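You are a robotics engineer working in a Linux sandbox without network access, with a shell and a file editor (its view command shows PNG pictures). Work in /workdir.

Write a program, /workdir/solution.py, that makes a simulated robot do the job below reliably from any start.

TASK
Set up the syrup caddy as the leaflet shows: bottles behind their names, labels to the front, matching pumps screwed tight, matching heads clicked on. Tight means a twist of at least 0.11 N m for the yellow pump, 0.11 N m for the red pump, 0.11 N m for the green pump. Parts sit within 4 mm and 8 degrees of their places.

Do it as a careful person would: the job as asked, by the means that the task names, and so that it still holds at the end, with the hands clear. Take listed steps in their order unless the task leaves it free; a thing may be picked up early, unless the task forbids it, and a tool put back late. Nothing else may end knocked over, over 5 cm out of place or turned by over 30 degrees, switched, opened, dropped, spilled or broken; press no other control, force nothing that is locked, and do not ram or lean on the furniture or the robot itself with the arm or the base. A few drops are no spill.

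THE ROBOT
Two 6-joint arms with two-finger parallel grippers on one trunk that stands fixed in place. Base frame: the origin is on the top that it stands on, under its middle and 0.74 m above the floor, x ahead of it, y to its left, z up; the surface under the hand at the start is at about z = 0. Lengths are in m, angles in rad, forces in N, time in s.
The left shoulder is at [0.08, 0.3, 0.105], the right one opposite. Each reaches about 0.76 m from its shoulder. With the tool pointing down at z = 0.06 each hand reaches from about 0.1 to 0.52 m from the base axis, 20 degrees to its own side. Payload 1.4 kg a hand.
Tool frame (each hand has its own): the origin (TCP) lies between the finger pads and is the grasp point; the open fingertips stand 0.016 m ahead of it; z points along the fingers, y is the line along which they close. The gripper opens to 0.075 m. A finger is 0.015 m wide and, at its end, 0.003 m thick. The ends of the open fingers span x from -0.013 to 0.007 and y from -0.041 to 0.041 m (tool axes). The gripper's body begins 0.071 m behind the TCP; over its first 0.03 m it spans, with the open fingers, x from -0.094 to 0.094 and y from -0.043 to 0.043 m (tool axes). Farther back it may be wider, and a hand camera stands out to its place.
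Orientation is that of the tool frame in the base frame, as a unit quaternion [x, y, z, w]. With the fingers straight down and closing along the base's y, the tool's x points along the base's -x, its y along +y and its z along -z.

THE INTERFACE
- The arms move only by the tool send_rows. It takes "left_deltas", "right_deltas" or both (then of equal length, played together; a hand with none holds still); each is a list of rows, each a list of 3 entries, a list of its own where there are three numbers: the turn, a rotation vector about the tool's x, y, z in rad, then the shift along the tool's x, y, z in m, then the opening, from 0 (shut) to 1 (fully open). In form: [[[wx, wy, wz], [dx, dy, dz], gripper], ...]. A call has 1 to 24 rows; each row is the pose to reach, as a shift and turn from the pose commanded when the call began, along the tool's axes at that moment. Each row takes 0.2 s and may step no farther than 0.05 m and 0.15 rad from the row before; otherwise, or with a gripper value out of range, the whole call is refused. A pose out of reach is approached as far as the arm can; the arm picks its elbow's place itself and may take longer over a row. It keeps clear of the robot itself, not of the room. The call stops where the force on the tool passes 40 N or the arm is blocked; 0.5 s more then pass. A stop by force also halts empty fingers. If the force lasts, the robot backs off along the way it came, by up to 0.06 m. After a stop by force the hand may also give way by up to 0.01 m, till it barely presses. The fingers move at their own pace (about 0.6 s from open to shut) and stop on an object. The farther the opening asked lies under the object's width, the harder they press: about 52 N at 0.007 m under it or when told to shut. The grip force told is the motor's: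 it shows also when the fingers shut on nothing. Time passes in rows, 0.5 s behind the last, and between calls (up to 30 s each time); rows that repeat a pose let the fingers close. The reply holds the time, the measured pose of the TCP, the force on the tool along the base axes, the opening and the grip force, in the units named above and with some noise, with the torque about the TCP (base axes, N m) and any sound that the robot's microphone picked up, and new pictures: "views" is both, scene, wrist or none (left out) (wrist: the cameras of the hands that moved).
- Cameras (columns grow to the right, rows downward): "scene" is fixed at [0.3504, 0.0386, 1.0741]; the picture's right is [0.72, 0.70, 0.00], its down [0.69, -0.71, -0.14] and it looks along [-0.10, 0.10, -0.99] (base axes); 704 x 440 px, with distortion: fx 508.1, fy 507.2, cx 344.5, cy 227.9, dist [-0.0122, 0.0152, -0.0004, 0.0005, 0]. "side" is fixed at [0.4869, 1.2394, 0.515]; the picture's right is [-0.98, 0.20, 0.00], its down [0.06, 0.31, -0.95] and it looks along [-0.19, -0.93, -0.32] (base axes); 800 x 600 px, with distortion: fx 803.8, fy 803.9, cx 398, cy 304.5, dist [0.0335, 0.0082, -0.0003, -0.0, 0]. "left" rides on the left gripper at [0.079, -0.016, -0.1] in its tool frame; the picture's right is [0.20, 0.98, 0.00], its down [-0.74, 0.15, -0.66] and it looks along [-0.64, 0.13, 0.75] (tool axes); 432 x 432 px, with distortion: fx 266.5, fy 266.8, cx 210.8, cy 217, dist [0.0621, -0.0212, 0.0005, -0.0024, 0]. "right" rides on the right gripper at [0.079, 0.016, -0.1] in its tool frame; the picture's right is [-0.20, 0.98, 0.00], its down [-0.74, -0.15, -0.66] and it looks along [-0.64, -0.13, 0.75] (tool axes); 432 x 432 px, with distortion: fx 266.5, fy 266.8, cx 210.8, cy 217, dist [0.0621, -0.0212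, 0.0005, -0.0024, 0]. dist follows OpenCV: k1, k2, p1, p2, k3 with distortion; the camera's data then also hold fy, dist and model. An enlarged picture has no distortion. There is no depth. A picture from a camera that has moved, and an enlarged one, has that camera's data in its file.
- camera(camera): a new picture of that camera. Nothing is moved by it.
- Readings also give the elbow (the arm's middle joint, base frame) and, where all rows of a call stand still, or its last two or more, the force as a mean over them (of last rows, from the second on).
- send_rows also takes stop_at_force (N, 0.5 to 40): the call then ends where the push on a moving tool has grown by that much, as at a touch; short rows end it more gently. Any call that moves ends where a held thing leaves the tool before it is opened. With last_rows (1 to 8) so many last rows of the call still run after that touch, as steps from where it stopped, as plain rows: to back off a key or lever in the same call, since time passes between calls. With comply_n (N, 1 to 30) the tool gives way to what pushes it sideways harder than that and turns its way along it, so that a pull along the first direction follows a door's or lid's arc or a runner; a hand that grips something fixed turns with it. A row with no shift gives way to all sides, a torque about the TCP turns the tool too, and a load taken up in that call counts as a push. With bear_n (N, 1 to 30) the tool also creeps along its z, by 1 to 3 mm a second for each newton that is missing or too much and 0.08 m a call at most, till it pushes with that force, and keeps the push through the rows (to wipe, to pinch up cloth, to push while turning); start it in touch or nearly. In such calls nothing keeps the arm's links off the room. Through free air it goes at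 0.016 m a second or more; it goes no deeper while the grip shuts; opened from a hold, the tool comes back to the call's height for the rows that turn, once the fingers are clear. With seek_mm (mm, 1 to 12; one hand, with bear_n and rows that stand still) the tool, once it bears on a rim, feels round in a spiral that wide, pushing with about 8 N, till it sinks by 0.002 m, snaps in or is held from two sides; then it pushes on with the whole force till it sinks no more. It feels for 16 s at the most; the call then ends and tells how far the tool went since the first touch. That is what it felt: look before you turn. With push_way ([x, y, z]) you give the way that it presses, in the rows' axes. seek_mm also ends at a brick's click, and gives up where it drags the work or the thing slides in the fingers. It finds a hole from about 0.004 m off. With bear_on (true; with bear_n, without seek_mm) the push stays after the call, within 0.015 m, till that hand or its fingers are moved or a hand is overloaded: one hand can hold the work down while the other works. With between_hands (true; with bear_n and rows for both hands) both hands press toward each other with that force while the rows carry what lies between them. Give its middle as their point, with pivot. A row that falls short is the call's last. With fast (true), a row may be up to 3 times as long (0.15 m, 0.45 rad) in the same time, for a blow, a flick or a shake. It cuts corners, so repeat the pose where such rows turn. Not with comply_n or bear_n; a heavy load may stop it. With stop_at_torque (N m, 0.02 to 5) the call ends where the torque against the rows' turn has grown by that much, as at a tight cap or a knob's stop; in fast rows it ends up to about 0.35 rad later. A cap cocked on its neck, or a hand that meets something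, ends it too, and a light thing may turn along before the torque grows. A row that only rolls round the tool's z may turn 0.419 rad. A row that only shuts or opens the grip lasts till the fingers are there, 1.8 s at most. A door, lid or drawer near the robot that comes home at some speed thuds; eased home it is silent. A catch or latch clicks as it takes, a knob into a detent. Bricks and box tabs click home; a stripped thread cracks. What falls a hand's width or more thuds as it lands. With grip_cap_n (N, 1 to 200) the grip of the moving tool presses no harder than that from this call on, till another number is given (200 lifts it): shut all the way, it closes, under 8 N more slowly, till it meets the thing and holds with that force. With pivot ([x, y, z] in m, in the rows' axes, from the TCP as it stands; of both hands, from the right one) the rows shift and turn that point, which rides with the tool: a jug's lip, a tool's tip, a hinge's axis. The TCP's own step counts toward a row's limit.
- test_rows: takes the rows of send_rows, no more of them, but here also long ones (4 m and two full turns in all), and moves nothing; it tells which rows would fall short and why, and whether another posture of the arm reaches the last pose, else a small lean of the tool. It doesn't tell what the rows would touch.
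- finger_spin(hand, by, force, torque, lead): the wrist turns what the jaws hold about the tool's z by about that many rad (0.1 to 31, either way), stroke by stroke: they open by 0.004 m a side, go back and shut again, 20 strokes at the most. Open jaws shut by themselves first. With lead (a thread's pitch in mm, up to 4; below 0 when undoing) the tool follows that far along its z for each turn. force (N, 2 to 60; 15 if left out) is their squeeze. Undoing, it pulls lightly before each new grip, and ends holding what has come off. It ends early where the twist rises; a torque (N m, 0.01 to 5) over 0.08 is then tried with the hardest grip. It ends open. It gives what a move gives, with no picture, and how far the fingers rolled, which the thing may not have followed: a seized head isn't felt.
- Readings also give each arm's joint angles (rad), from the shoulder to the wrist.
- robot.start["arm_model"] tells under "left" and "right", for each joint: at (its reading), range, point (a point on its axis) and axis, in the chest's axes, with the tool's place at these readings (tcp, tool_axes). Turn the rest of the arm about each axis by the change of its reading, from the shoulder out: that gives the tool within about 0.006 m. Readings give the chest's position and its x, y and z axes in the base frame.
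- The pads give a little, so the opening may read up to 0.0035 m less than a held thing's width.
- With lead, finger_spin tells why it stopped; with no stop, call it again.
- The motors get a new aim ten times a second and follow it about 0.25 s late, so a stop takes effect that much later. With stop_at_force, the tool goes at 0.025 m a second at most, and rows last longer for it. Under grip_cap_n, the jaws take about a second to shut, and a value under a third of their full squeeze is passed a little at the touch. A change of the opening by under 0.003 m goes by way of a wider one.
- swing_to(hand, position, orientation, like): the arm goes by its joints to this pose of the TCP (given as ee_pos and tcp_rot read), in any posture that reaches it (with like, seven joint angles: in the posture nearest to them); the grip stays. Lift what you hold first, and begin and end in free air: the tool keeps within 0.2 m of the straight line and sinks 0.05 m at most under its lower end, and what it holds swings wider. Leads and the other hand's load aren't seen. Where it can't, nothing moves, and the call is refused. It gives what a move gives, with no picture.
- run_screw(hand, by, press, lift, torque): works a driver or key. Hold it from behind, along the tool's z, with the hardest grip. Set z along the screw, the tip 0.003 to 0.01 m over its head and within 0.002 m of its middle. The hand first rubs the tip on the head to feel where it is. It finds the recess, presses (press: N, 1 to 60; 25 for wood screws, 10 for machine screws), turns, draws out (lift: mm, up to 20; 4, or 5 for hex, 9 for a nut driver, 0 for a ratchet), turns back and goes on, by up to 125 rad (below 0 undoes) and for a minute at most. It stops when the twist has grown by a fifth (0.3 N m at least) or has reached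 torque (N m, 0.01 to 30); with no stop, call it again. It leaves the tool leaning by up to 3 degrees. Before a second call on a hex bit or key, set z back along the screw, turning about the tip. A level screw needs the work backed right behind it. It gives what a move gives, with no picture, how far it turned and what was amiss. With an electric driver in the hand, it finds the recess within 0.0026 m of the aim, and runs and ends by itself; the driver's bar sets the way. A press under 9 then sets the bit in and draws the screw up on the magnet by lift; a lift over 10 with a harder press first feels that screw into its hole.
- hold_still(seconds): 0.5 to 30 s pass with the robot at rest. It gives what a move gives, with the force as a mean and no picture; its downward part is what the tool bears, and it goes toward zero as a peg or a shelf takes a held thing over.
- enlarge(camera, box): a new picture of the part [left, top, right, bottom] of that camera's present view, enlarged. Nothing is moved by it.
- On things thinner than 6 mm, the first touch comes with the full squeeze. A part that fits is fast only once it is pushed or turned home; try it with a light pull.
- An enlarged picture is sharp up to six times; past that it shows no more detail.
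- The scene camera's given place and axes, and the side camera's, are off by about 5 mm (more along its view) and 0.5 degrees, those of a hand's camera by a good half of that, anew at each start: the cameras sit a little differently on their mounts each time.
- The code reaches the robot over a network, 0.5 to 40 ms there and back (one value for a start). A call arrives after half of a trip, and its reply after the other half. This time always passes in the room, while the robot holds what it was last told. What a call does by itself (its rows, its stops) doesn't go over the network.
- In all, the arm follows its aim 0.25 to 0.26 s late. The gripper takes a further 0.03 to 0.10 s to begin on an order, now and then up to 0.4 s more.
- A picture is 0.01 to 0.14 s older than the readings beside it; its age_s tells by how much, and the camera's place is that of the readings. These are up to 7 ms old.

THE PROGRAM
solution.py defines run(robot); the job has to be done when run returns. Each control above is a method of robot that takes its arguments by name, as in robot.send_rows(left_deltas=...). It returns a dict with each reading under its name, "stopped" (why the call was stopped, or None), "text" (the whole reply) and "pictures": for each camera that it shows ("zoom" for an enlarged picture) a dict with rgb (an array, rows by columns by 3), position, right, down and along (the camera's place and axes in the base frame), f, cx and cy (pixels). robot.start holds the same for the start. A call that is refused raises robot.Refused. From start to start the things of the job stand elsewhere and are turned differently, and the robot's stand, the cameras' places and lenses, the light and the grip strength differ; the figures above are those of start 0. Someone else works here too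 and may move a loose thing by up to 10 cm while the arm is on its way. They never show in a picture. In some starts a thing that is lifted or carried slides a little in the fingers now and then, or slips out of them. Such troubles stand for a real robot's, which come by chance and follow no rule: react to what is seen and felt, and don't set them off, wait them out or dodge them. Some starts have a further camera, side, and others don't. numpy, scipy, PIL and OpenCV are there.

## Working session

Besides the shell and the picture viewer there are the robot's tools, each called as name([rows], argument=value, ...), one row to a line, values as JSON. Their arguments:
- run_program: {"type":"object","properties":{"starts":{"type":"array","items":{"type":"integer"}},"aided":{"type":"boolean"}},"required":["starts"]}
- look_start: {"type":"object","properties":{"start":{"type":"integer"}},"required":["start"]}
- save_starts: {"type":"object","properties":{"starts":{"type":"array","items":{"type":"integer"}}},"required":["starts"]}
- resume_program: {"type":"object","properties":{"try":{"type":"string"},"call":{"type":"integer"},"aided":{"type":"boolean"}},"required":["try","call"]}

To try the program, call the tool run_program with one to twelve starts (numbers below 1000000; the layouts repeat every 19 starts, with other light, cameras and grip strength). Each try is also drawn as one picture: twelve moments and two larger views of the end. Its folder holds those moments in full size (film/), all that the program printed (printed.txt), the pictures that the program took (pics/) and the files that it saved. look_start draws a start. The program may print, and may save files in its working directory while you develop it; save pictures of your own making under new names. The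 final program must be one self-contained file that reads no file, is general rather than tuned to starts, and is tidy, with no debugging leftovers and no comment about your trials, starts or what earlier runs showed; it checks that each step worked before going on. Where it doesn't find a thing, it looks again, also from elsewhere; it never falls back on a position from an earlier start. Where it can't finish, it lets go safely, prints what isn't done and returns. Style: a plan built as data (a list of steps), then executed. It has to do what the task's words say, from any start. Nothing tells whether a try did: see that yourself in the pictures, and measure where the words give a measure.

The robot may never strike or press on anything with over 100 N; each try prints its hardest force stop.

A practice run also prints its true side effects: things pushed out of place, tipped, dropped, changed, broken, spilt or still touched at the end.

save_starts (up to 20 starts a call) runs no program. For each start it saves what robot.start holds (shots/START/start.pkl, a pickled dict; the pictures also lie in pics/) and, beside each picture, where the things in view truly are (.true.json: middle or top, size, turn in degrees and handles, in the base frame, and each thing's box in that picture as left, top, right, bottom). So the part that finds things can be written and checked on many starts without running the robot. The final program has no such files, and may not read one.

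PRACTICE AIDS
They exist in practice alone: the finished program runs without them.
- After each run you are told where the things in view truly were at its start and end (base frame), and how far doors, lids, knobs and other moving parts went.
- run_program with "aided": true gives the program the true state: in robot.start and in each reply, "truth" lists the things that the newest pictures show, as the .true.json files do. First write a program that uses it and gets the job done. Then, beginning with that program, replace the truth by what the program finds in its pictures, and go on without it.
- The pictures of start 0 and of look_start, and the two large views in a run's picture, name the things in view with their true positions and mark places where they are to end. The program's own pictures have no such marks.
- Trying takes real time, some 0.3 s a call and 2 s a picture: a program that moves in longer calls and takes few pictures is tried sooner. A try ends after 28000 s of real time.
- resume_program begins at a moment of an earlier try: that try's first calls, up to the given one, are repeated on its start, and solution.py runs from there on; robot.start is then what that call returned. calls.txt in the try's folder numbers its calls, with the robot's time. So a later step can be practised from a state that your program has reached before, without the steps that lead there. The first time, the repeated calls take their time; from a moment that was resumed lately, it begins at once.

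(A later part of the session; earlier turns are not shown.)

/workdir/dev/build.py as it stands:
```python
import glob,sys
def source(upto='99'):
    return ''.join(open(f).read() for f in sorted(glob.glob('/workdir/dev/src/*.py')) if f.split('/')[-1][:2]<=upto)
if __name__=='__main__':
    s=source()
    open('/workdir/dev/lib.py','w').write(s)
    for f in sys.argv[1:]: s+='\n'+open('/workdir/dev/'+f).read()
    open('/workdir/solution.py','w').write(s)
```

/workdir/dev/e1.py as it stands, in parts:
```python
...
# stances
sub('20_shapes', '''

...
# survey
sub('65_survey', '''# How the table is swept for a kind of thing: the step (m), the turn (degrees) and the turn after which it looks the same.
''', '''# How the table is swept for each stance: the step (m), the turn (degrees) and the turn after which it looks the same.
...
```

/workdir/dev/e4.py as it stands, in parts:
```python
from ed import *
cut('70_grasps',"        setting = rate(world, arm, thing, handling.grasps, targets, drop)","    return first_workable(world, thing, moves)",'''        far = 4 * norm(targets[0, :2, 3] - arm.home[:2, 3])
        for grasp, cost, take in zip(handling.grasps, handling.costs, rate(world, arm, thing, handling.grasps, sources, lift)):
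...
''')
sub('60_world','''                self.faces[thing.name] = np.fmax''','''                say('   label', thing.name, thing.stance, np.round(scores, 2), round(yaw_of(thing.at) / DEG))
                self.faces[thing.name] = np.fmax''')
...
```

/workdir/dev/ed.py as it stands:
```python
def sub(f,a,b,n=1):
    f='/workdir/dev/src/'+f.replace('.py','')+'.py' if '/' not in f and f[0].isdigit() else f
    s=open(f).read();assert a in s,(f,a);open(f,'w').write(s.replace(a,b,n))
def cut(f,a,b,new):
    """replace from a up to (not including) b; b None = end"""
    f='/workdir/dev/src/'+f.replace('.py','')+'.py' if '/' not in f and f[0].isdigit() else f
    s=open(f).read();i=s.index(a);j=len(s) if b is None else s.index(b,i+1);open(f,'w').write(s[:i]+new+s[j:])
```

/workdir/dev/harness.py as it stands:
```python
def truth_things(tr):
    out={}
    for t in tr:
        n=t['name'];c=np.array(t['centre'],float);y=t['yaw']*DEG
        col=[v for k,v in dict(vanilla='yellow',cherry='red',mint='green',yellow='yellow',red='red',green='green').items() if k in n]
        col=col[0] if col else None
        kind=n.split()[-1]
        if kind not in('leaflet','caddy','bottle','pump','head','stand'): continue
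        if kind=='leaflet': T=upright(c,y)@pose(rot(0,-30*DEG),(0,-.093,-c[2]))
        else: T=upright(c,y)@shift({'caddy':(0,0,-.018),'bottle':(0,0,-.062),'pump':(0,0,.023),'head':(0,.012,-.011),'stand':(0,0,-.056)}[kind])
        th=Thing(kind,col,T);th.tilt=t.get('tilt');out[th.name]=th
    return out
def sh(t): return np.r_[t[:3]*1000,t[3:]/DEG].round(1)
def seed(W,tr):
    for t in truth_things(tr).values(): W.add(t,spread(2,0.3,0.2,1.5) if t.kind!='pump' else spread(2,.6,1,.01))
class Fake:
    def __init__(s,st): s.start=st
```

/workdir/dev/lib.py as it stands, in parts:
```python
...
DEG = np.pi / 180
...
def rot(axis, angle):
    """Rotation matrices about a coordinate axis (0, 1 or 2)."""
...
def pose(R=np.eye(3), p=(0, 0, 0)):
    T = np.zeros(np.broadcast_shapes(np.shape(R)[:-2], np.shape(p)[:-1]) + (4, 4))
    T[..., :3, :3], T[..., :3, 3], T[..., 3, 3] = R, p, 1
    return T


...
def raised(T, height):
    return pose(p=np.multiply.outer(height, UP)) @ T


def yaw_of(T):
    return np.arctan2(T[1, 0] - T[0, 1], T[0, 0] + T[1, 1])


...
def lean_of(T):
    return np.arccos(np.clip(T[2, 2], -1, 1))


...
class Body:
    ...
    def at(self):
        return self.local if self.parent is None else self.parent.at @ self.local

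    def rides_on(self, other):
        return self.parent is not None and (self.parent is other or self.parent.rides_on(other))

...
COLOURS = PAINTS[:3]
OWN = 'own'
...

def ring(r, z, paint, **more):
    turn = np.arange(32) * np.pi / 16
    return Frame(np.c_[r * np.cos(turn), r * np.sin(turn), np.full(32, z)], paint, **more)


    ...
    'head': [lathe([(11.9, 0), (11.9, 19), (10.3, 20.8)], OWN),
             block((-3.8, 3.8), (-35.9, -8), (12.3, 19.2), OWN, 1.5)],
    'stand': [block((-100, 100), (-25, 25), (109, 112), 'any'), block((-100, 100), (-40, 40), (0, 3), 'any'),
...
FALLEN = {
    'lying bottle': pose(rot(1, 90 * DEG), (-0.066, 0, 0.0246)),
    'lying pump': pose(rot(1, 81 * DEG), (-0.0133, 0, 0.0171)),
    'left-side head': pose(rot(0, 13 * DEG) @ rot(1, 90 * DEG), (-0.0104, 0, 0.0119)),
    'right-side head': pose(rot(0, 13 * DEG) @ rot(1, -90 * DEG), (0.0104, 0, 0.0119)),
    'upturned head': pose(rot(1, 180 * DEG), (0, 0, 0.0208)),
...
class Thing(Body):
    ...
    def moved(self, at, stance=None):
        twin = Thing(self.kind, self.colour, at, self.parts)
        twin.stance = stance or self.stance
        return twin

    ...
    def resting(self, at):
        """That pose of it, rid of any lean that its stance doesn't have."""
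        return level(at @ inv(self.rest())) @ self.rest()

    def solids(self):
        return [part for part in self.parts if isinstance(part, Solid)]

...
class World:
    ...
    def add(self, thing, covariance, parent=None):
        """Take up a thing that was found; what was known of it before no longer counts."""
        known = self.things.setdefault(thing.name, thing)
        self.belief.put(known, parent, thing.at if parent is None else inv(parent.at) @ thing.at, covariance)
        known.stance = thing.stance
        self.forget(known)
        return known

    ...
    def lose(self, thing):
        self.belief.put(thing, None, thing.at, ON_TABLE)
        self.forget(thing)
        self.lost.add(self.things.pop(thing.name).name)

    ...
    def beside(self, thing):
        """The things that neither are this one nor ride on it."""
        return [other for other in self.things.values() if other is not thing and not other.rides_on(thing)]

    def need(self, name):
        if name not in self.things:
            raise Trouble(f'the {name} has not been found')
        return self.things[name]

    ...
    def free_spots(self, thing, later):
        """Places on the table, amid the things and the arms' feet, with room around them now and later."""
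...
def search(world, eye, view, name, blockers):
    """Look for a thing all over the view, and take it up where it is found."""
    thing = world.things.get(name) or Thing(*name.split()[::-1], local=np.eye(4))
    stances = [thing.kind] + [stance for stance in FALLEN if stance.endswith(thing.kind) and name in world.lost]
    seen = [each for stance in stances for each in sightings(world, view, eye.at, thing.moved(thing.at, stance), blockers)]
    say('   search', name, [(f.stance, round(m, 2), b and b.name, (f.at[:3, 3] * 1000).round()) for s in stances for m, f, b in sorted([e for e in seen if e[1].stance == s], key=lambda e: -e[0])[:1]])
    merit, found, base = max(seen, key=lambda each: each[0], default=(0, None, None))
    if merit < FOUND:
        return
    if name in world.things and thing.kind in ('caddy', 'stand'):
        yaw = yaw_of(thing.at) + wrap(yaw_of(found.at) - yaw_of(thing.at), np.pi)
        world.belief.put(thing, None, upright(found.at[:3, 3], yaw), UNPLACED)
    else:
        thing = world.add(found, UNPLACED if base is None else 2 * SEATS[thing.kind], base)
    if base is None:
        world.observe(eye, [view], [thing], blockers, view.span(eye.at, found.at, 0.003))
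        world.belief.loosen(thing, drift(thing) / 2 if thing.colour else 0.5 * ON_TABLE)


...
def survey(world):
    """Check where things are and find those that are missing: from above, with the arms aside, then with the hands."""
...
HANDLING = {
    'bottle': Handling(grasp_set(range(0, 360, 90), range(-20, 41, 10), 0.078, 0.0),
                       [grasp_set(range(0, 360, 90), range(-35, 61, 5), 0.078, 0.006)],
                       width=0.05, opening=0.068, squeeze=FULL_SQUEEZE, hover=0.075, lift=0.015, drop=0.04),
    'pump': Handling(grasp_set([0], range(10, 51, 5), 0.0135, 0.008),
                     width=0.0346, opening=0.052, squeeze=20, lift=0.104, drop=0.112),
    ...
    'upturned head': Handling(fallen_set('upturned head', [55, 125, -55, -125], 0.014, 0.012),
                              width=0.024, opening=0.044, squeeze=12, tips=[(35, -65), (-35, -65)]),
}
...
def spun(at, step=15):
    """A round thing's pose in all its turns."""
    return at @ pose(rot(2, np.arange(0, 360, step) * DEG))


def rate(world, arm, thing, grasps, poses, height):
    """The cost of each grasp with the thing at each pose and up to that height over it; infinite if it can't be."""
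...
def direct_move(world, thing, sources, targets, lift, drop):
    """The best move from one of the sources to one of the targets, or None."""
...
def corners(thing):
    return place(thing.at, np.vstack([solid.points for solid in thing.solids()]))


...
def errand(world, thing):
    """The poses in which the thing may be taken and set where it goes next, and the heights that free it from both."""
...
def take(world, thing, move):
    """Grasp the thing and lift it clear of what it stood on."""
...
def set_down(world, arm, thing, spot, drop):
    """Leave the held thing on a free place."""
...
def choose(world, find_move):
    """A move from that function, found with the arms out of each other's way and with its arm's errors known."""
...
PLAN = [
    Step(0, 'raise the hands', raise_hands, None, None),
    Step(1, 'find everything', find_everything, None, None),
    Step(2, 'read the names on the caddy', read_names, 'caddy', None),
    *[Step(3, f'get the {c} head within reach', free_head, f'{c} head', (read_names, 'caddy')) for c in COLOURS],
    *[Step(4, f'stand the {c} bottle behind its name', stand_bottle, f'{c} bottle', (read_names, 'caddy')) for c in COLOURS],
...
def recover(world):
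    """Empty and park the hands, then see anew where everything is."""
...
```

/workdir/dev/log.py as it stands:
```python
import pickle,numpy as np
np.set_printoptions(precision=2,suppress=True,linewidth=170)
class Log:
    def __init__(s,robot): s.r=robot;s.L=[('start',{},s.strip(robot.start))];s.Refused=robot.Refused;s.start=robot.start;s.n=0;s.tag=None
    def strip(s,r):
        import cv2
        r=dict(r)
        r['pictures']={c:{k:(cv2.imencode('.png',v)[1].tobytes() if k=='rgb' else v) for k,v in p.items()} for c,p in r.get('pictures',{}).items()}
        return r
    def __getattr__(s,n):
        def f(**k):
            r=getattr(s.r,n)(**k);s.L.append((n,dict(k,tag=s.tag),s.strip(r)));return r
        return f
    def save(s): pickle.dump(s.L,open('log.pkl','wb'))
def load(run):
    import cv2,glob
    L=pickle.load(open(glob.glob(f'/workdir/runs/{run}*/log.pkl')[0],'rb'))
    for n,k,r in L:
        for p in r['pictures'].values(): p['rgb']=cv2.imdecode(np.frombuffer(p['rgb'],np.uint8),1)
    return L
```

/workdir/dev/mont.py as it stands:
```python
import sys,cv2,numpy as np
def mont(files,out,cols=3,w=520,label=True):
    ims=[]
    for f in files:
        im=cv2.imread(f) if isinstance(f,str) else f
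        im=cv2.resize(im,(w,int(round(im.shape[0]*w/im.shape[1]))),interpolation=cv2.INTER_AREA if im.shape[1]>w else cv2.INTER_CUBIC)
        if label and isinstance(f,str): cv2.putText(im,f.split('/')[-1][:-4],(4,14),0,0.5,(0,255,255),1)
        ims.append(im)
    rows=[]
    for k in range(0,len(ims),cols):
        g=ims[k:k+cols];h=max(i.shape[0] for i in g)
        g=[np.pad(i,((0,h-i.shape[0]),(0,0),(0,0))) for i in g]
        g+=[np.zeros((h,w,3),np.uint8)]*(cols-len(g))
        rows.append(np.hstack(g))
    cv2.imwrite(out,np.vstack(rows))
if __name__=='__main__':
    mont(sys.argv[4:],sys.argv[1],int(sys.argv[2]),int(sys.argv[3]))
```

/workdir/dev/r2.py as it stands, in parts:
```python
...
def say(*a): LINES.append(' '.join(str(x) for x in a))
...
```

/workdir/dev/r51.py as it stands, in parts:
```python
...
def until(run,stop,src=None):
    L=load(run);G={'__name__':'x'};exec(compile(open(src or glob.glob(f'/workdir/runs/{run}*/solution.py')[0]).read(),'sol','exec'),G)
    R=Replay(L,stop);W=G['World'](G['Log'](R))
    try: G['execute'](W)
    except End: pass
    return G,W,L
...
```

View /workdir/m.png

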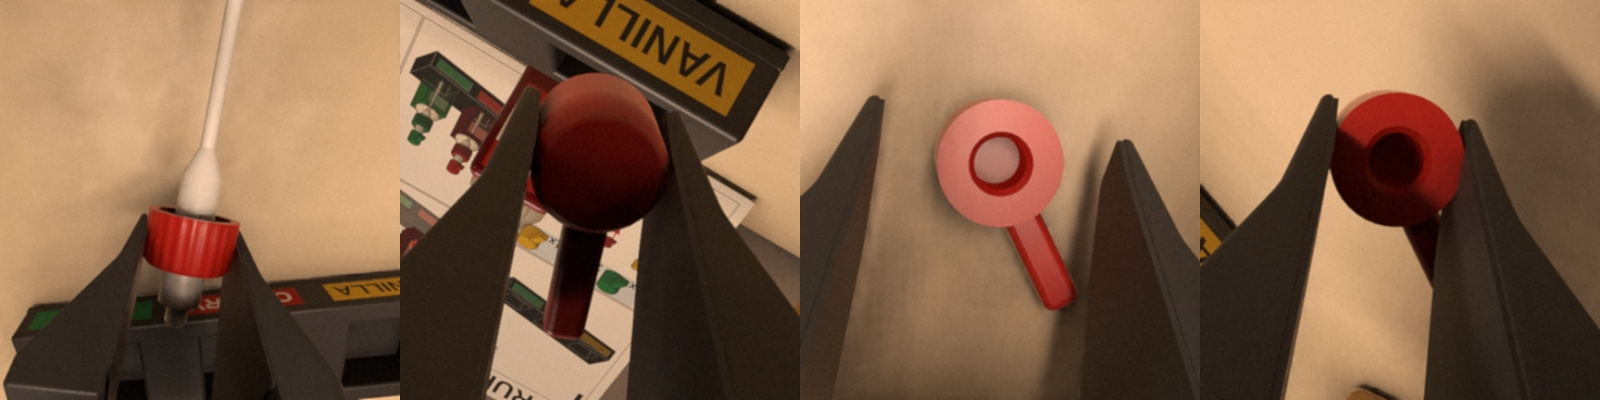

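```bash
cd /workdir/dev; cat > e5.py <<'E'
from ed import *
sub('20_shapes',"def ring(r, z, paint, **more):\n    turn = np.arange(32) * np.pi / 16","def ring(r, z, paint, facing=1, **more):\n    turn = facing * np.arange(32) * np.pi / 16")
sub('20_shapes',"(12.3, 19.2), OWN, 1.5)],","(12.3, 19.2), OWN, 1.5), ring(6, 0, 'any', facing=-1, least=0.5)],")
sub('20_shapes',"pose(rot(1, 81 * DEG), (-0.0133, 0, 0.0171))","pose(rot(1, 87 * DEG), (-0.0125, 0, 0.017))")
sub('70_grasps',"[(35, -65), (-35, -65)]","[(35, -75), (-35, -75)]")
sub('60_world',"        return [other for other in self.things.values() if other is not thing and not other.rides_on(thing)]",
"        thing = self.things.get(thing.name, thing)\n        return [other for other in self.things.values() if other is not thing and not other.rides_on(thing)]")
sub('65_survey',"[(f.stance, round(m, 2), b and b.name, (f.at[:3, 3] * 1000).round()) for","*['%s %.2f %s %s;' % (f.stance[:7], m, b.name if b else '', (f.at[:3, 3] * 1000).round()) for")
E
python3 e5.py; cat > r6.py <<'E'
_execute=execute
def topple(W,name,stance,rests,lift,gap):
    t=W.need(name);src=spun(t.resting(t.at),90 if t.kind=='bottle' else 15) if t.kind!='head' else t.resting(t.at)[None];t.stance=stance
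    def fm():
        sp=W.free_spots(t,W);sp=sp[np.argsort(norm(sp-[.3,0,0],axis=1))[:70]];sp=sp[W.random.permutation(len(sp))[:20]]
        rs=[raised(at,-corners(t.moved(at))[:,2].min()+t.solids()[0].radius+gap) for at in rests]
        return direct_move(W,t,src,(pose(p=sp)[:,None,None]@spun(np.eye(4),30)[:,None]@rs).reshape(-1,4,4),lift,.05)
    m=choose(W,fm)
    if not m: say('NO TOPPLE',name);t.stance=t.kind;return
    take(W,t,m);set_down(W,m.arm,t,m.target,m.drop);say('TOPPLED',name,m.target[:3,3],len(W.robot.L));W.lose(t);survey(W);return True
def execute(W):
    W.lost|={c+' head' for c in COLOURS}|{c+' bottle' for c in COLOURS};W.random=np.random.default_rng(int(W.robot.start['pictures']['scene']['f']*100))
    for s in PLAN[:3]: s.act(W,s.name);W.done.add((s.act,s.name))
    for k,*a in [('bottle','lying bottle',[FALLEN['lying bottle']],.03,.003),('pump','lying pump',[FALLEN['lying pump']],.104,.004),
      ('head','head',[pose(rot(0,-68*DEG)@rot(2,s*24*DEG)) for s in(1,-1)],.02,.006)]:
      for c in('red','yellow','green'):
        try:
            if topple(W,c+' '+k,*a): break
        except Trouble as e: say('TOPPLE TROUBLE',e);recover(W);break
    say('SCENARIO READY',len(W.robot.L))
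    _execute(W)
E
python3 build.py log.py harness.py r2.py r6.py
```

```text
(no output)
```

run_program(starts=[38,82], aided=true)

```text
start 38: the program ran to its end; ended at 1034 s after 671 calls; force stops 0; side effects: none; picture: runs/028_start38/film.png
truly, at the start (base frame, m): small vanilla bottle middle [0.407, 0.279, 0.062], turned 78.0 degrees; small cherry bottle middle [0.424, 0.051, 0.062], turned -137.0 degrees; small mint bottle middle [0.497, 0.243, 0.062], turned -151.0 degrees; yellow pump middle [0.232, -0.161, 0.089], turned -130.0 degrees; yellow pump head middle [0.109, 0.015, 0.011], turned -149.0 degrees; red pump middle [0.312, -0.066, 0.089], turned -130.0 degrees; red pump head middle [0.156, -0.101, 0.011], turned -93.0 degrees; green pump middle [0.272, -0.113, 0.089], turned -130.0 degrees; green pump head middle [0.027, -0.116, 0.011], turned -126.0 degrees; syrup caddy middle [0.279, 0.11, 0.018], turned -135.0 degrees; pump stand middle [0.272, -0.113, 0.056], turned -130.0 degrees; syrup leaflet middle [0.524, -0.146, 0.133], turned -141.0 degrees
truly, at the end (base frame, m): small vanilla bottle middle [0.343, 0.173, 0.071], turned -137.0 degrees; small cherry bottle middle [0.278, 0.109, 0.071], turned -135.0 degrees; small mint bottle middle [0.216, 0.046, 0.071], turned -137.0 degrees; yellow pump middle [0.343, 0.173, 0.096], turned -92.0 degrees; yellow pump head middle [0.335, 0.181, 0.165], turned -135.0 degrees; red pump middle [0.135, 0.198, 0.015], turned -149.0 degrees; red pump head middle [0.407, -0.004, 0.011], turned -27.0 degrees; green pump middle [0.216, 0.046, 0.096], turned -121.0 degrees; green pump head middle [0.207, 0.054, 0.165], turned -135.0 degrees; pump stand middle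 [0.272, -0.113, 0.056], turned -130.0 degrees
Could not put the red pump into its bottle: no hand can take the red pump to its place. 438
Could not put the red pump into its bottle: no hand can take the red pump to its place. 557
Could not put the red pump into its bottle: no hand can take the red pump to its place. 566
Could not put the red pump into its bottle: no hand can take the red pump to its place. 575
Could not put the red pump into its bottle: no hand can take the red pump to its place. 584
Not done: put the red pump into its bottle; screw the red pump tight; click the red head on.

start 82: the program ran to its end; ended at 1531 s after 1191 calls; force stops 0; side effects: none; picture: runs/028_start82/film.png
truly, at the start (base frame, m): small vanilla bottle middle [0.378, 0.469, 0.062], turned 34.0 degrees; small cherry bottle middle [0.445, 0.194, 0.062], turned -154.0 degrees; small mint bottle middle [0.473, 0.304, 0.062], turned 44.0 degrees; yellow pump middle [0.278, 0.043, 0.089], turned -153.0 degrees; yellow pump head middle [0.132, 0.237, 0.011], turned -172.0 degrees; red pump middle [0.388, 0.099, 0.089], turned -153.0 degrees; red pump head middle [0.117, 0.089, 0.011], turned -122.0 degrees; green pump middle [0.333, 0.071, 0.089], turned -153.0 degrees; green pump head middle [0.189, -0.04, 0.011], turned -147.0 degrees; syrup caddy middle [0.279, 0.251, 0.018], turned -135.0 degrees; pump stand middle [0.333, 0.071, 0.056], turned -153.0 degrees; syrup leaflet middle [0.495, -0.065, 0.133], turned -139.0 degrees
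truly, at the end (base frame, m): small vanilla bottle middle [0.343, 0.315, 0.071], turned -134.0 degrees; small cherry bottle middle [0.213, 0.351, 0.025], turned 20.0 degrees; small mint bottle middle [0.216, 0.187, 0.071], turned -134.0 degrees; yellow pump middle [0.343, 0.315, 0.096], turned -104.0 degrees; yellow pump head middle [0.095, 0.188, 0.011], turned -159.0 degrees; red pump middle [0.191, 0.34, 0.025], turned -64.0 degrees; red pump head middle [0.123, 0.32, 0.022], turned -64.0 degrees; green pump middle [0.333, 0.071, 0.089], turned -153.0 degrees; green pump head middle [0.145, 0.076, 0.011], turned -179.0 degrees; syrup leaflet middle [0.495, -0.065, 0.133], turned -139.0 degrees; pump stand middle [0.333, 0.071, 0.056], turned -153.0 degrees
in reach: the yellow head is not where it was thought to be. 242
Could not get the yellow head within reach: the right arm fell short of a pose. 412
Could not get the yellow head within reach: the yellow head is not where it was thought to be. 430
Could not get the yellow head within reach: the yellow head is not where it was thought to be. 449
Could not get the yellow head within reach: the right arm fell short of a pose. 468
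Could not put the green pump into its bottle: no hand can take the green pump to its place. 822
Could not put the green pump into its bottle: no hand can take the green pump to its place. 830
Could not put the green pump into its bottle: no hand can take the green pump to its place. 838
Could not put the green pump into its bottle: no hand can take the green pump to its place. 846
Could not put the green pump into its bottle: no hand can take the green pump to its place. 854
Could not click the yellow head on: the right arm fell short of a pose. 870
Could not click the red head on: the red head does not sit right. 919
Could not click the yellow head on: the yellow head is not where it was thought to be. 940
Could not click the red head on: the red pump is not where it was thought to be. 978
Could not get the red head within reach: the red head is not where it was thought to be. 1023
Could not get the red head within reach: the red head is not where it was thought to be. 1064
Could not get the red head within reach: the red head is not where it was thought to be. 1099
Could not get the red head within reach: no hand can take the red head to its place. 1109
Could not stand the red bottle behind its name: no hand can take the red bottle to its place. 1117
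Could not stand the red bottle behind its name: no hand can take the red bottle to its place. 1125
Could not stand the red bottle behind its name: no hand can take the red bottle to its place. 1133
Could not stand the red bottle behind its name: no hand can take the red bottle to its place. 1141
Could not click the yellow head on: the right arm fell short of a pose. 1154
Could not click the yellow head on: no hand can take the yellow head to its place. 1165
Could not click the yellow head on: no hand can take the yellow head to its place. 1173
Not done: stand the red bottle behind its name; put the red pump into its bottle; screw the red pump tight; put the green pump into its bottle; screw the green pump tight; click the yellow head on; click the red head on; click the green head on.
```

```bash
cd /workdir/runs/028_start38; grep -E "STEP|TROUBLE|TOPPLE|search [rgy]|SCEN" say.txt | cut -c1-210 | head -48
```

```text
 search green bottle bottle 0.75 [493 251 0];
 search red bottle bottle 0.69 [421 58 -0];
 search yellow bottle bottle 0.88 [403 286 0];
 search green pump pump 0.95 stand [269 -106 115];
 search red pump pump 0.91 stand [310 -60 111];
 search yellow pump pump 0.94 stand [230 -154 113];
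 search green head head 1.00 [34 -118 -0]; left-si 0.60 [42 -109 12]; right-s 0.52 [31 -127 12]; upturne 0.72 [34 -117 21];
 search red head head 1.00 [164 -96 -0]; left-si 0.62 [166 -84 12]; right-s 0.52 [167 -105 12]; upturne 0.74 [164 -95 21];
 search yellow head head 0.75 [111 10 -0]; left-si 0.42 [121 15 12]; right-s 0.41 [104 3 12]; upturne 0.61 [111 10 21];
TOPPLED red bottle [0.18 0.22 0.03] 47
 search red bottle bottle 0.53 [212 272 0]; lying b 0.75 [182 217 24];
TOPPLED red pump [0.13 0.18 0.02] 80
 search red pump lying p 0.77 [141 183 17];
TOPPLED red head [0.49 0.1 0.02] 112
 search red head head 0.63 [479 126 0]; left-si 0.98 [489 126 12]; right-s 0.61 [489 126 12]; upturne 0.65 [478 125 20];
SCENARIO READY 123
STEP get the yellow head within reach 123
STEP get the red head within reach 167
 search red head head 0.88 [407 10 0]; left-si 0.54 [397 14 12]; right-s 0.54 [416 8 12]; upturne 0.63 [406 11 21];
STEP get the green head within reach 200
STEP stand the yellow bottle behind its name 201
STEP stand the red bottle behind its name 243
 search red bottle bottle 0.75 [466 41 0]; lying b 0.48 [455 53 25];
STEP stand the green bottle behind its name 309
STEP put the yellow pump into its bottle 336
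STEP screw the yellow pump tight 370
STEP put the red pump into its bottle 436
TROUBLE no hand can take the red pump to its place
STEP put the green pump into its bottle 447
STEP screw the green pump tight 489
STEP put the red pump into its bottle 555
TROUBLE no hand can take the red pump to its place
STEP put the red pump into its bottle 566
TROUBLE no hand can take the red pump to its place
STEP put the red pump into its bottle 575
TROUBLE no hand can take the red pump to its place
STEP put the red pump into its bottle 584
TROUBLE no hand can take the red pump to its place
STEP click the yellow head on 593
STEP click the green head on 625
STEP look the caddy over 660
```

```bash
cd /workdir/runs/028_start82; grep -E "STEP|TROUBLE|TOPPLE|search [rgy]|SCEN|press" say.txt | cut -c1-190 | grep -v "no hand" | sed -n 10,85p
```

```text
TOPPLED red bottle [0.28 0.36 0.03] 47
 search red bottle bottle 0.59 [248 405 -0]; lying b 0.79 [272 362 25];
TOPPLED red pump [0.5 0.21 0.02] 91
 search red pump lying p 0.78 [500 204 16];
TOPPLED red head [0.18 -0.21 0.02] 125
 search red head head 0.41 [177 -199 -0]; left-si 0.63 [177 -209 12]; right-s 0.65 [176 -209 12]; upturne 0.42 [177 -199 21];
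SCENARIO READY 134
STEP get the yellow head within reach 134
TROUBLE the yellow head is not where it was thought to be
 search yellow head head 0.50 [96 178 0]; right-s 0.55 [90 171 12]; upturne 0.46 [96 178 21];
STEP get the red head within reach 253
 search red head head 0.97 [58 -143 -0]; left-si 0.58 [51 -149 11]; right-s 0.66 [64 -132 12]; upturne 0.72 [59 -142 21];
STEP get the green head within reach 370
STEP get the yellow head within reach 402
TROUBLE the right arm fell short of a pose
STEP get the yellow head within reach 422
TROUBLE the yellow head is not where it was thought to be
 search yellow head head 0.51 [96 179 0]; left-si 0.43 [107 183 12]; right-s 0.56 [89 173 12]; upturne 0.43 [97 180 21];
STEP get the yellow head within reach 441
TROUBLE the yellow head is not where it was thought to be
 search yellow head head 0.54 [96 179 0]; left-si 0.40 [107 181 12]; right-s 0.56 [90 172 12]; upturne 0.45 [96 179 21];
STEP get the yellow head within reach 460
TROUBLE the right arm fell short of a pose
STEP stand the yellow bottle behind its name 478
STEP stand the red bottle behind its name 508
 search red bottle bottle 0.77 [204 -123 -0]; lying b 0.40 [260 -108 24];
STEP stand the green bottle behind its name 595
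STEP put the yellow pump into its bottle 629
STEP screw the yellow pump tight 660
STEP put the red pump into its bottle 724
STEP screw the red pump tight 758
STEP put the green pump into its bottle 821
STEP put the green pump into its bottle 830
STEP put the green pump into its bottle 838
STEP put the green pump into its bottle 846
STEP put the green pump into its bottle 854
STEP click the yellow head on 862
TROUBLE the right arm fell short of a pose
STEP click the red head on 881
 press 0.2 heard: snap
TROUBLE the red head does not sit right
STEP click the yellow head on 928
TROUBLE the yellow head is not where it was thought to be
 search yellow head head 0.53 [95 179 -0]; left-si 0.43 [106 182 12]; right-s 0.58 [89 172 12]; upturne 0.41 [96 179 20];
STEP click the red head on 951
TROUBLE the red pump is not where it was thought to be
 search red bottle bottle 0.42 [227 263 0]; lying b 0.42 [274 248 24];
 search red pump lying p 0.71 [204 266 17];
 search red head head 0.99 red pump [167 272 19]; left-si 0.75 [226 277 12]; right-s 0.86 [247 273 12]; upturne 0.61 [237 275 22];
 search red bottle bottle 0.41 [230 260 0]; lying b 0.31 [274 249 24];
 search red bottle bottle 0.25 caddy [280 245 11];
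 search red bottle bottle 0.26 caddy [271 249 8]; lying b 0.61 [348 300 24];
STEP get the red head within reach 1006
TROUBLE the red head is not where it was thought to be
 search red bottle bottle 0.45 caddy [277 253 9]; lying b 0.28 [274 249 24];
 search red bottle bottle 0.46 caddy [276 256 8]; lying b 0.32 [274 249 24];
 search red bottle bottle 0.42 [349 223 -0]; lying b 0.55 [316 242 25];
STEP get the red head within reach 1046
TROUBLE the red head is not where it was thought to be
 search red bottle bottle 0.48 [231 262 0]; lying b 0.51 [307 246 25];
 search red bottle bottle 0.48 [231 262 0]; lying b 0.52 [307 246 25];
STEP get the red head within reach 1082
TROUBLE the red head is not where it was thought to be
 search red head head 0.54 [122 314 0]; left-si 0.92 [133 317 12]; right-s 0.68 [127 304 12]; upturne 0.47 [122 313 20];
STEP get the red head within reach 1109
STEP stand the red bottle behind its name 1117
STEP stand the red bottle behind its name 1125
STEP stand the red bottle behind its name 1133
STEP stand the red bottle behind its name 1141
STEP click the yellow head on 1149
TROUBLE the right arm fell short of a pose
STEP click the yellow head on 1165
STEP click the yellow head on 1173
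STEP look the caddy over 1181
```

View /workdir/runs/028_start82/film.png

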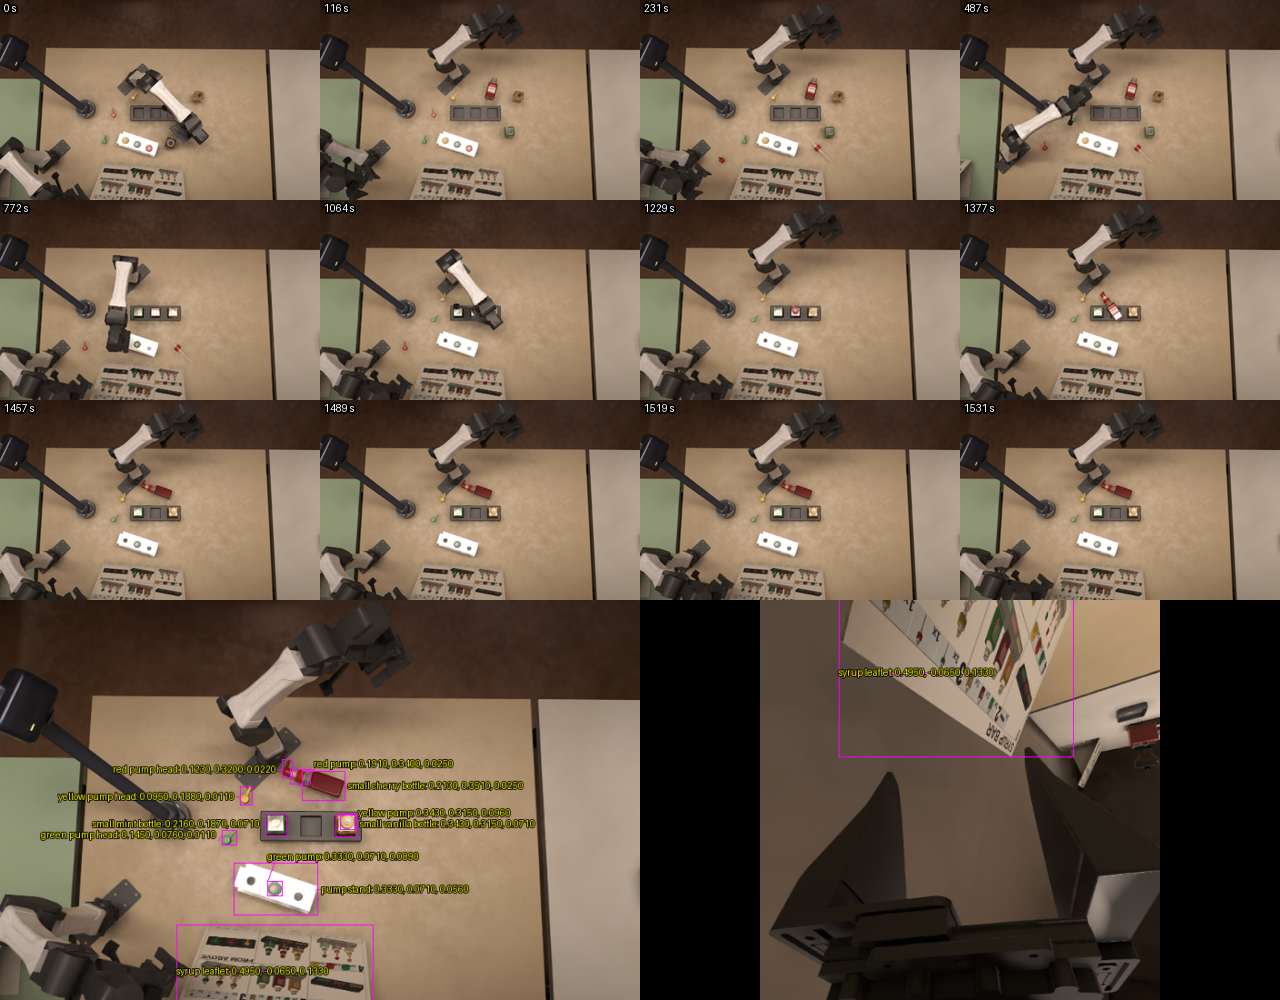

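```bash
cd /workdir/runs/028_start82; awk '/^STEP click the red head on 881/,/^STEP click the yellow head on 928/' say.txt | grep -v label | cut -c1-250;  awk '/^STEP click the red head on 951/,/^TROUBLE/' say.txt | grep -v label | cut -c1-200; echo; awk '/^STEP get the yellow head within reach 134/,/^TROUBLE/' say.txt | grep -v label | cut -c1-200; cat ../../dev/r51.py
```

```text
STEP click the red head on 881
 #885 [-0.7 -0.1 -0.6] f100 | rh[0.62 0.62 0.62 0.62] d[0.1 0.1 0.1 -0 0.1 0.3] e[-7.2 1 -0 -46.8]
 #888 [-0.4 -0.3 -0 ] f99 | rh[0.60 0.60 0.60 0.60] d[0.1 0.1 0 -0 0 0.1] e[-7.1 1.1 -0 -46.7]
 #896 [-0 -0 0] f67 | rh[0.52 0.52 0.51 0.52] d[-0.3 -0.1 -0.5 0.1 -0.1 0.3] e[-9.2 1.2 1.4 -30.9]
 #900 [-0.1 -0.2 0.5] c96 s89 gb83 yb73 gp75 yp99 rb49 f67 | rh[0.52 0.51 0.52 0.51] d[0.1 -0 -0.1 -0 -0 -0.1] e[-1.2 0.6 2.3 -30.5] rp[0.90 0.91 0.91 0.92] d[-0.3 -0.1 -0.2 -0.1 0.1 0 ] e[-1.4 0.6 0.3 -29.4]
 #906 [0.4 0.5 0.2] c95 s89 gb84 yb78 gp71 yp99 rb45 f70 | rh[0.54 0.52 0.53 0.53] d[0.1 -0 -0 -0 -0 -0.1] e[-1.7 1 2.8 -30.4] rp[0.93 0.94 0.94 0.94] d[-0 -0 0 -0 0.1 0 ] e[-1.3 0.5 0.3 -29.4]
 press 0.2 heard: snap
 #918 [-0 -0.6 0.2] c98 s87 gb83 yb92 gp76 yp100 rp72 rb66 f96 | rh[0.71 0.71 0.65 0.71] d[0.1 -0.2 0.7 -0.6 -0.2 -7 ] e[-1.1 0.4 1.6 -37.6]
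TROUBLE the red head does not sit right
 search leaflet leaflet 0.89 [426 6 0];
STEP click the yellow head on 928
STEP click the red head on 951
 #953 [0 -0.1 0.8] c90 s77 gb53 yb70 yp98 rp100 rb46 f100 | rh[0.72 0.72 0.72 0.72] d[-0.1 -0 -0 1.3 0.3 -0.5] e[-1 1.3 1.8 -38.2]
 #956 [-0.2 0.5 0.7] c99 s84 gb82 yb80 gp72 yp99 rp94 rb32 f99 | rh[0.60 0.61 0.69 0.62] d[0.2 -0 0.4 1.2 0.5 11.6] e[-1.4 0.6 2.3 -26.6]
 #959 [0 -0.2 0 ] c100 s89 gb94 yb78 gp70 yp98 rp92 rb56 f98 | rh[0.60 0.60 0.60 0.60] d[-0 0.1 -0.3 -0.3 -0.1 0.2] e[-1.5 0.4 2 -26.5]
 #964 [0.1 0 -0.1] c97 s90 gb89 yb76 gp67 yp99 rp19 rb49 f79 | rh[0.48 0.94 0.50 0.48] d[0.4 -0.3 -0.4 -8.6 1.6 -25 ] e[-2.4 0.2 2 0.3]
 #967 [0.3 -2.3 1.9] s59 gp72 yp0 rp4 f77 | rh[0.05 0.20 0.20 0.13] d[-0 0 0 -0 -0 -0] e[-0.8 3.1 -11.8 -3.3]
 #969 [0 -0 -0] s57 gp72 yp0 rp0 f76 | rh[0.18 0.79 0.70 0.79] d[-6.8 0.7 -6.4 -1.3 21.6 7.1] e[0.3 1.9 -2.6 -8 ]
 #975 [-0.6 -0.6 -0.2] s23 gp51 f74 | rh[0.21 0.15 0.30 0.34] d[-0 -0 -0 0 0 0] e[0.4 4 -9.7 24.6] rp[0.06 0.08 0.08 0.08] d[-0 0 -0 0 -0 0] e[-32 17.6 -70.3 23.4]
 #977 [-0 -0 0] s17 gp82 f75 | rh[0.42 0.52 0.36 0.52] d[-0.2 -0.2 -0.9 -1.6 18.2 11.2] e[-0.1 4.4 -9 17.7] rp[0.11 0.11 0.11 0.11] d[-0 0 -0 0 -0 0] e[-32 17.6 -70.3 23.4]
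TROUBLE the red pump is not where it was thought to be

STEP get the yellow head within reach 134
 #239 [0.3 -0.3 0 ] c27 rb62 f92 | yh[0.00 0.00 0.00 0.00] d[-0 0.1 -0 0 0 -0 ] e[30.5 50.4 -0.6 -15.1]
 #241 [0.8 -0.9 0.3] c52 rb66 f92 | yh[0.00 0.00 0.00 0.00] d[0.1 0.1 0 0 -0 0 ] e[30.6 50.5 -0.6 -15.1]
TROUBLE the yellow head is not where it was thought to be
from replay import *
np.set_printoptions(precision=0,suppress=True,linewidth=170)
def until(run,stop,src=None):
    L=load(run);G={'__name__':'x'};exec(compile(open(src or glob.glob(f'/workdir/runs/{run}*/solution.py')[0]).read(),'sol','exec'),G)
    R=Replay(L,stop);W=G['World'](G['Log'](R))
    try: G['execute'](W)
    except End: pass
    return G,W,L
if __name__=='__main__':
    G,W,L=until('022_start51',25);globals().update({k:v for k,v in G.items() if k[:2]!='__'});np.set_printoptions(precision=0)
    a=W.arms[1];tr=truth_things(L[0][2]['truth']);print(sh(twist(tr['leaflet'].at,W.things['leaflet'].at)),[t for t in L[0][2]['truth'] if 'leaflet' in t['name']])
    print([(i,L[i][0],list(L[i][1])[0]) for i in range(22,28)],a.q/DEG)
    room=Room(a,[W.things['leaflet']],.075);r2=W.room(a,.075)
    for w,d,g in L[26][1]['right_deltas'][:14]:
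        T=a.aim@pose(Rotation.from_rotvec(w).as_matrix(),d);q=solve_joints(a.home,T);print(T[:3,3]*1e3,q/DEG,room.clearance(q[None])*1e3,r2.clearance(q[None])*1e3)
    print(L[26][2]['right_force'],L[26][2]['right_wrist_torque'])
```

```bash
cd /workdir/dev; awk '/^STEP get the red head within reach 253/,/^STEP get the green/' ../runs/028_start82/say.txt | grep -v label | cut -c1-200; cat fs2.py; python3 fs2.py 028_start82 | cut -c1-250
```

```text
STEP get the red head within reach 253
 #257 [1.6 0.6 1.3] f81 | rh[0.65 0.65 0.63 0.65] d[-2.9 -0.1 -0.3 -0 0 -0.5] e[-4.5 -21 -0.2 -79.2]
 #260 [0.4 0.6 0.3] f78 | rh[0.63 0.64 0.64 0.64] d[0.1 -0.7 -0.1 -1.2 0 -0.6] e[-4.4 -21.8 -0.3 -78.9]
 #265 [0 0 0] f75 | rh[0.50 0.51 0.51 0.50] d[-0.5 -0.1 -0.2 -0.1 3.7 0.2] e[-4.1 -22.5 -1.4 -75.8]
 #270 [-0 -0 0] f83 | rh[0.48 0.54 0.54] d[0.1 0 -0.2 -0 1.7 0.1] e[-3.9 4.2 -3.1 -72.9]
 search leaflet leaflet 0.91 [426 6 0];
 search red head head 0.97 [58 -143 -0]; left-si 0.58 [51 -149 11]; right-s 0.66 [64 -132 12]; upturne 0.72 [59 -142 21];
 #351 [0.3 0.1 1 ] f99 | rh[0.93 0.94 0.93] d[-2.5 0.5 -0.1 0.1 0 0.2] e[-9.9 3.4 -0.6 -0.7]
 #354 [-0 0.3 0.4] f93 | rh[0.93 0.94] d[0.1 -0.3 -0 0 0 -0 ] e[-9.7 3 -0.6 -0.7]
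 #359 [-0 0 0] f81 | rh[0.57 0.82 0.82 0.82] d[-3.9 0.3 -2.4 -0.6 -3.3 3.8] e[-9.6 3.1 2 -48.7]
 #363 [0.3 0.5 0.6] gh100 f97 | rh[0.85 0.85 0.81 0.83] d[-0 0.1 0 -0.1 0.1 -0.8] e[-6.7 1.5 1.2 -46.9]
 #369 [0.1 0.5 0.7] gh100 f99 | rh[0.65 0.64 0.64 0.66] d[0.2 -0.6 -0.1 0.1 0 0.4] e[-7.6 1.6 -0.1 -46.6]
STEP get the green head within reach 370
import sys,pickle,glob,os,re;sys.path.insert(0,'/workdir/dev')
from lib import *
np.set_printoptions(precision=0,suppress=True,linewidth=170)
for f in sorted(glob.glob(f'/workdir/runs/{sys.argv[1]}*/log.pkl')):
    L=pickle.load(open(f,'rb'))
    for i,(n,k,r) in enumerate(L):
        if n=='send_rows' and 'out of reach' in r['text']:
            h=[x for x in k if x.endswith('deltas')][0][:-7];T=pose(Rotation.from_quat(r[h+'_tcp_rot']).as_matrix(),r[h+'_ee_pos']);q=solve_joints(shift(SHOULDERS[h]),T)
            P=place(T,GUARDED)[None];g=norm(np.maximum(abs(P-CORES)-CORE_SIZES,0),axis=-1)-KEPT_OFF
            print(f.split('/')[3],i,h,T[:3,3]*1e3,q/DEG,g.ravel()*1e3,[l[:200] for l in r['text'].split('\n') if 'out of reach' in l])
028_start82 410 right [ 95. 188.  71.] [78. 36. 73. 48. 33. 44.] [ 12. 130. 321. 303.  81. 107.] ["right hand out of reach, approached as far as the arm can: row 3 (row 3: the arm would meet the robot's body; short by 0.022 m and 0.017 rad)"]
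028_start82 466 right [ 90. 180.  63.] [81. 28. 87. 34. 25. 33.] [ 15. 136. 306. 276.  63.  77.] ["right hand out of reach, approached as far as the arm can: row 3 (row 3: the arm would meet the robot's body; short by 0.019 m and 0.017 rad)"]
028_start82 868 right [ 87. 186.  70.] [83. 36. 70. 51. 19. 35.] [  4. 127. 323. 290.  73.  80.] ["right hand out of reach, approached as far as the arm can: row 2 (row 2: the arm would meet the robot's body; short by 0.014 m and 0.035 rad)"]
028_start82 1152 right [ 98. 188.  79.] [82. 37. 67. 55. 21. 47.] [ 11. 130. 326. 310.  80. 108.] ["right hand out of reach, approached as far as the arm can: row 4 (row 4: the arm would meet the robot's body; short by 0.006 m and 0.017 rad)"]
```

```bash
cd /workdir/dev; cat replay.py | head -30; cat > r55.py <<'E'
from r51 import *
G,W,L=until('028_start82',821);globals().update({k:v for k,v in G.items() if k[:2]!='__'});np.set_printoptions(precision=1)
for n,t in W.things.items(): print(n,t.stance,t.parent and getattr(t.parent,'name','arm'),t.at[:3,3]*1e3,round(yaw_of(t.at)/DEG),round(lean_of(t.at)/DEG))
t=W.things['green pump'];so,ta,l,d=errand(W,t);h=HANDLING['pump']
for a in W.arms: print(a.hand,a.q/DEG,len(a.refused),rate(W,a,t,h.grasps,so,l).min(1),rate(W,a,t,h.grasps,ta,d).min(1))
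E
timeout 570 python3 r55.py 2>&1 | tail -16
```

```text
"""replay RUN look-numbers...: runs the run's own solution.py against its log and draws the looks"""
import sys,pickle,glob,cv2,numpy as np,os
from log import load
from mont import mont
class End(BaseException): pass
class Replay:
    class Refused(Exception): pass
    def __init__(s,L,stop): s.L,s.i,s.start,s.stop=L,0,L[0][2],stop
    def __getattr__(s,n):
        def f(**k):
            s.i+=1
            if s.i>min(s.stop,len(s.L)-1): raise End
            if s.L[s.i][0]!=n: print('DIVERGED at',s.i,n,s.L[s.i][0]);raise End
            return s.L[s.i][2]
        return f
def draw(G,fit,view,k=2):
    im=cv2.resize(view.rgb[:,:,::-1],None,fx=k,fy=k,interpolation=cv2.INTER_CUBIC)
    im=(255*(im/255.)**0.7).astype(np.uint8)
    for fit,b in [(f,b) for f in fit for b in f.batches]:
        if b['view'] is not view: continue
        u=view.pixels(fit.camera,b['points']);ok=(b['like']>0.35)&(abs(b['miss'])<3*b['noise'])
        for p,o in zip(u,ok): cv2.circle(im,tuple(((p+.5)*k-.5).round().astype(int)),2,(255,255,0) if o else (255,0,255),-1)
    return im
def replay(run,wanted,hook=None,src=None,stop=None):
    L=load(run);G={'__name__':'x'};exec(compile(open(src or glob.glob(f'/workdir/runs/{run}*/solution.py')[0]).read(),'sol','exec'),G)
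    G['Log'].save=lambda s:None;R=Replay(L,stop or max(wanted)+1);ims=[];fits=[]
    F=G['Fit'];init=F.__init__
    def init2(s,views,*a,**k): init(s,views,*a,**k);s.views=views;fits.append(s)
    F.__init__=init2;obs=G['World'].look
    def obs2(W,arm,*a,**k):
Could not get the yellow head within reach: the right arm fell short of a pose. 468
Could not put the green pump into its bottle: no hand can take the green pump to its place. 822
leaflet leaflet None [425.6   6.4   0.4] -140 30
caddy caddy None [276.9 252.7   0. ] -136 0
stand stand None [329.8  69.7   0.4] 26 1
green bottle bottle caddy [213.8 189.3  10.1] -137 0
yellow bottle bottle caddy [341.8 315.6   9.8] -137 0
green pump pump stand [330.   70.1 103.1] 26 0
yellow pump pump yellow bottle [341.7 315.1 119.4] -137 1
green head head None [139.6  65.6  -0.3] 180 0
red pump pump red bottle [277.5 251.7 119.3] -133 1
red head head None [ 140.6 -146.2   -0.1] 180 0
yellow head right-side head None [ 86.6 175.1  11.3] -164 91
red bottle bottle caddy [277.7 252.1   9.9] -133 0
left [69.5 -6.2 57.  80.1 -0.2 -0.4] 0 [inf inf inf inf inf inf inf inf inf] [inf inf inf inf 0.3 0.1 0.2 0.4 0.6]
right [23.1 -6.2 57.6 79.8  0.   0.4] 2 [inf inf inf inf inf inf inf inf inf] [inf inf inf inf inf inf inf 0.1 0.1]
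```

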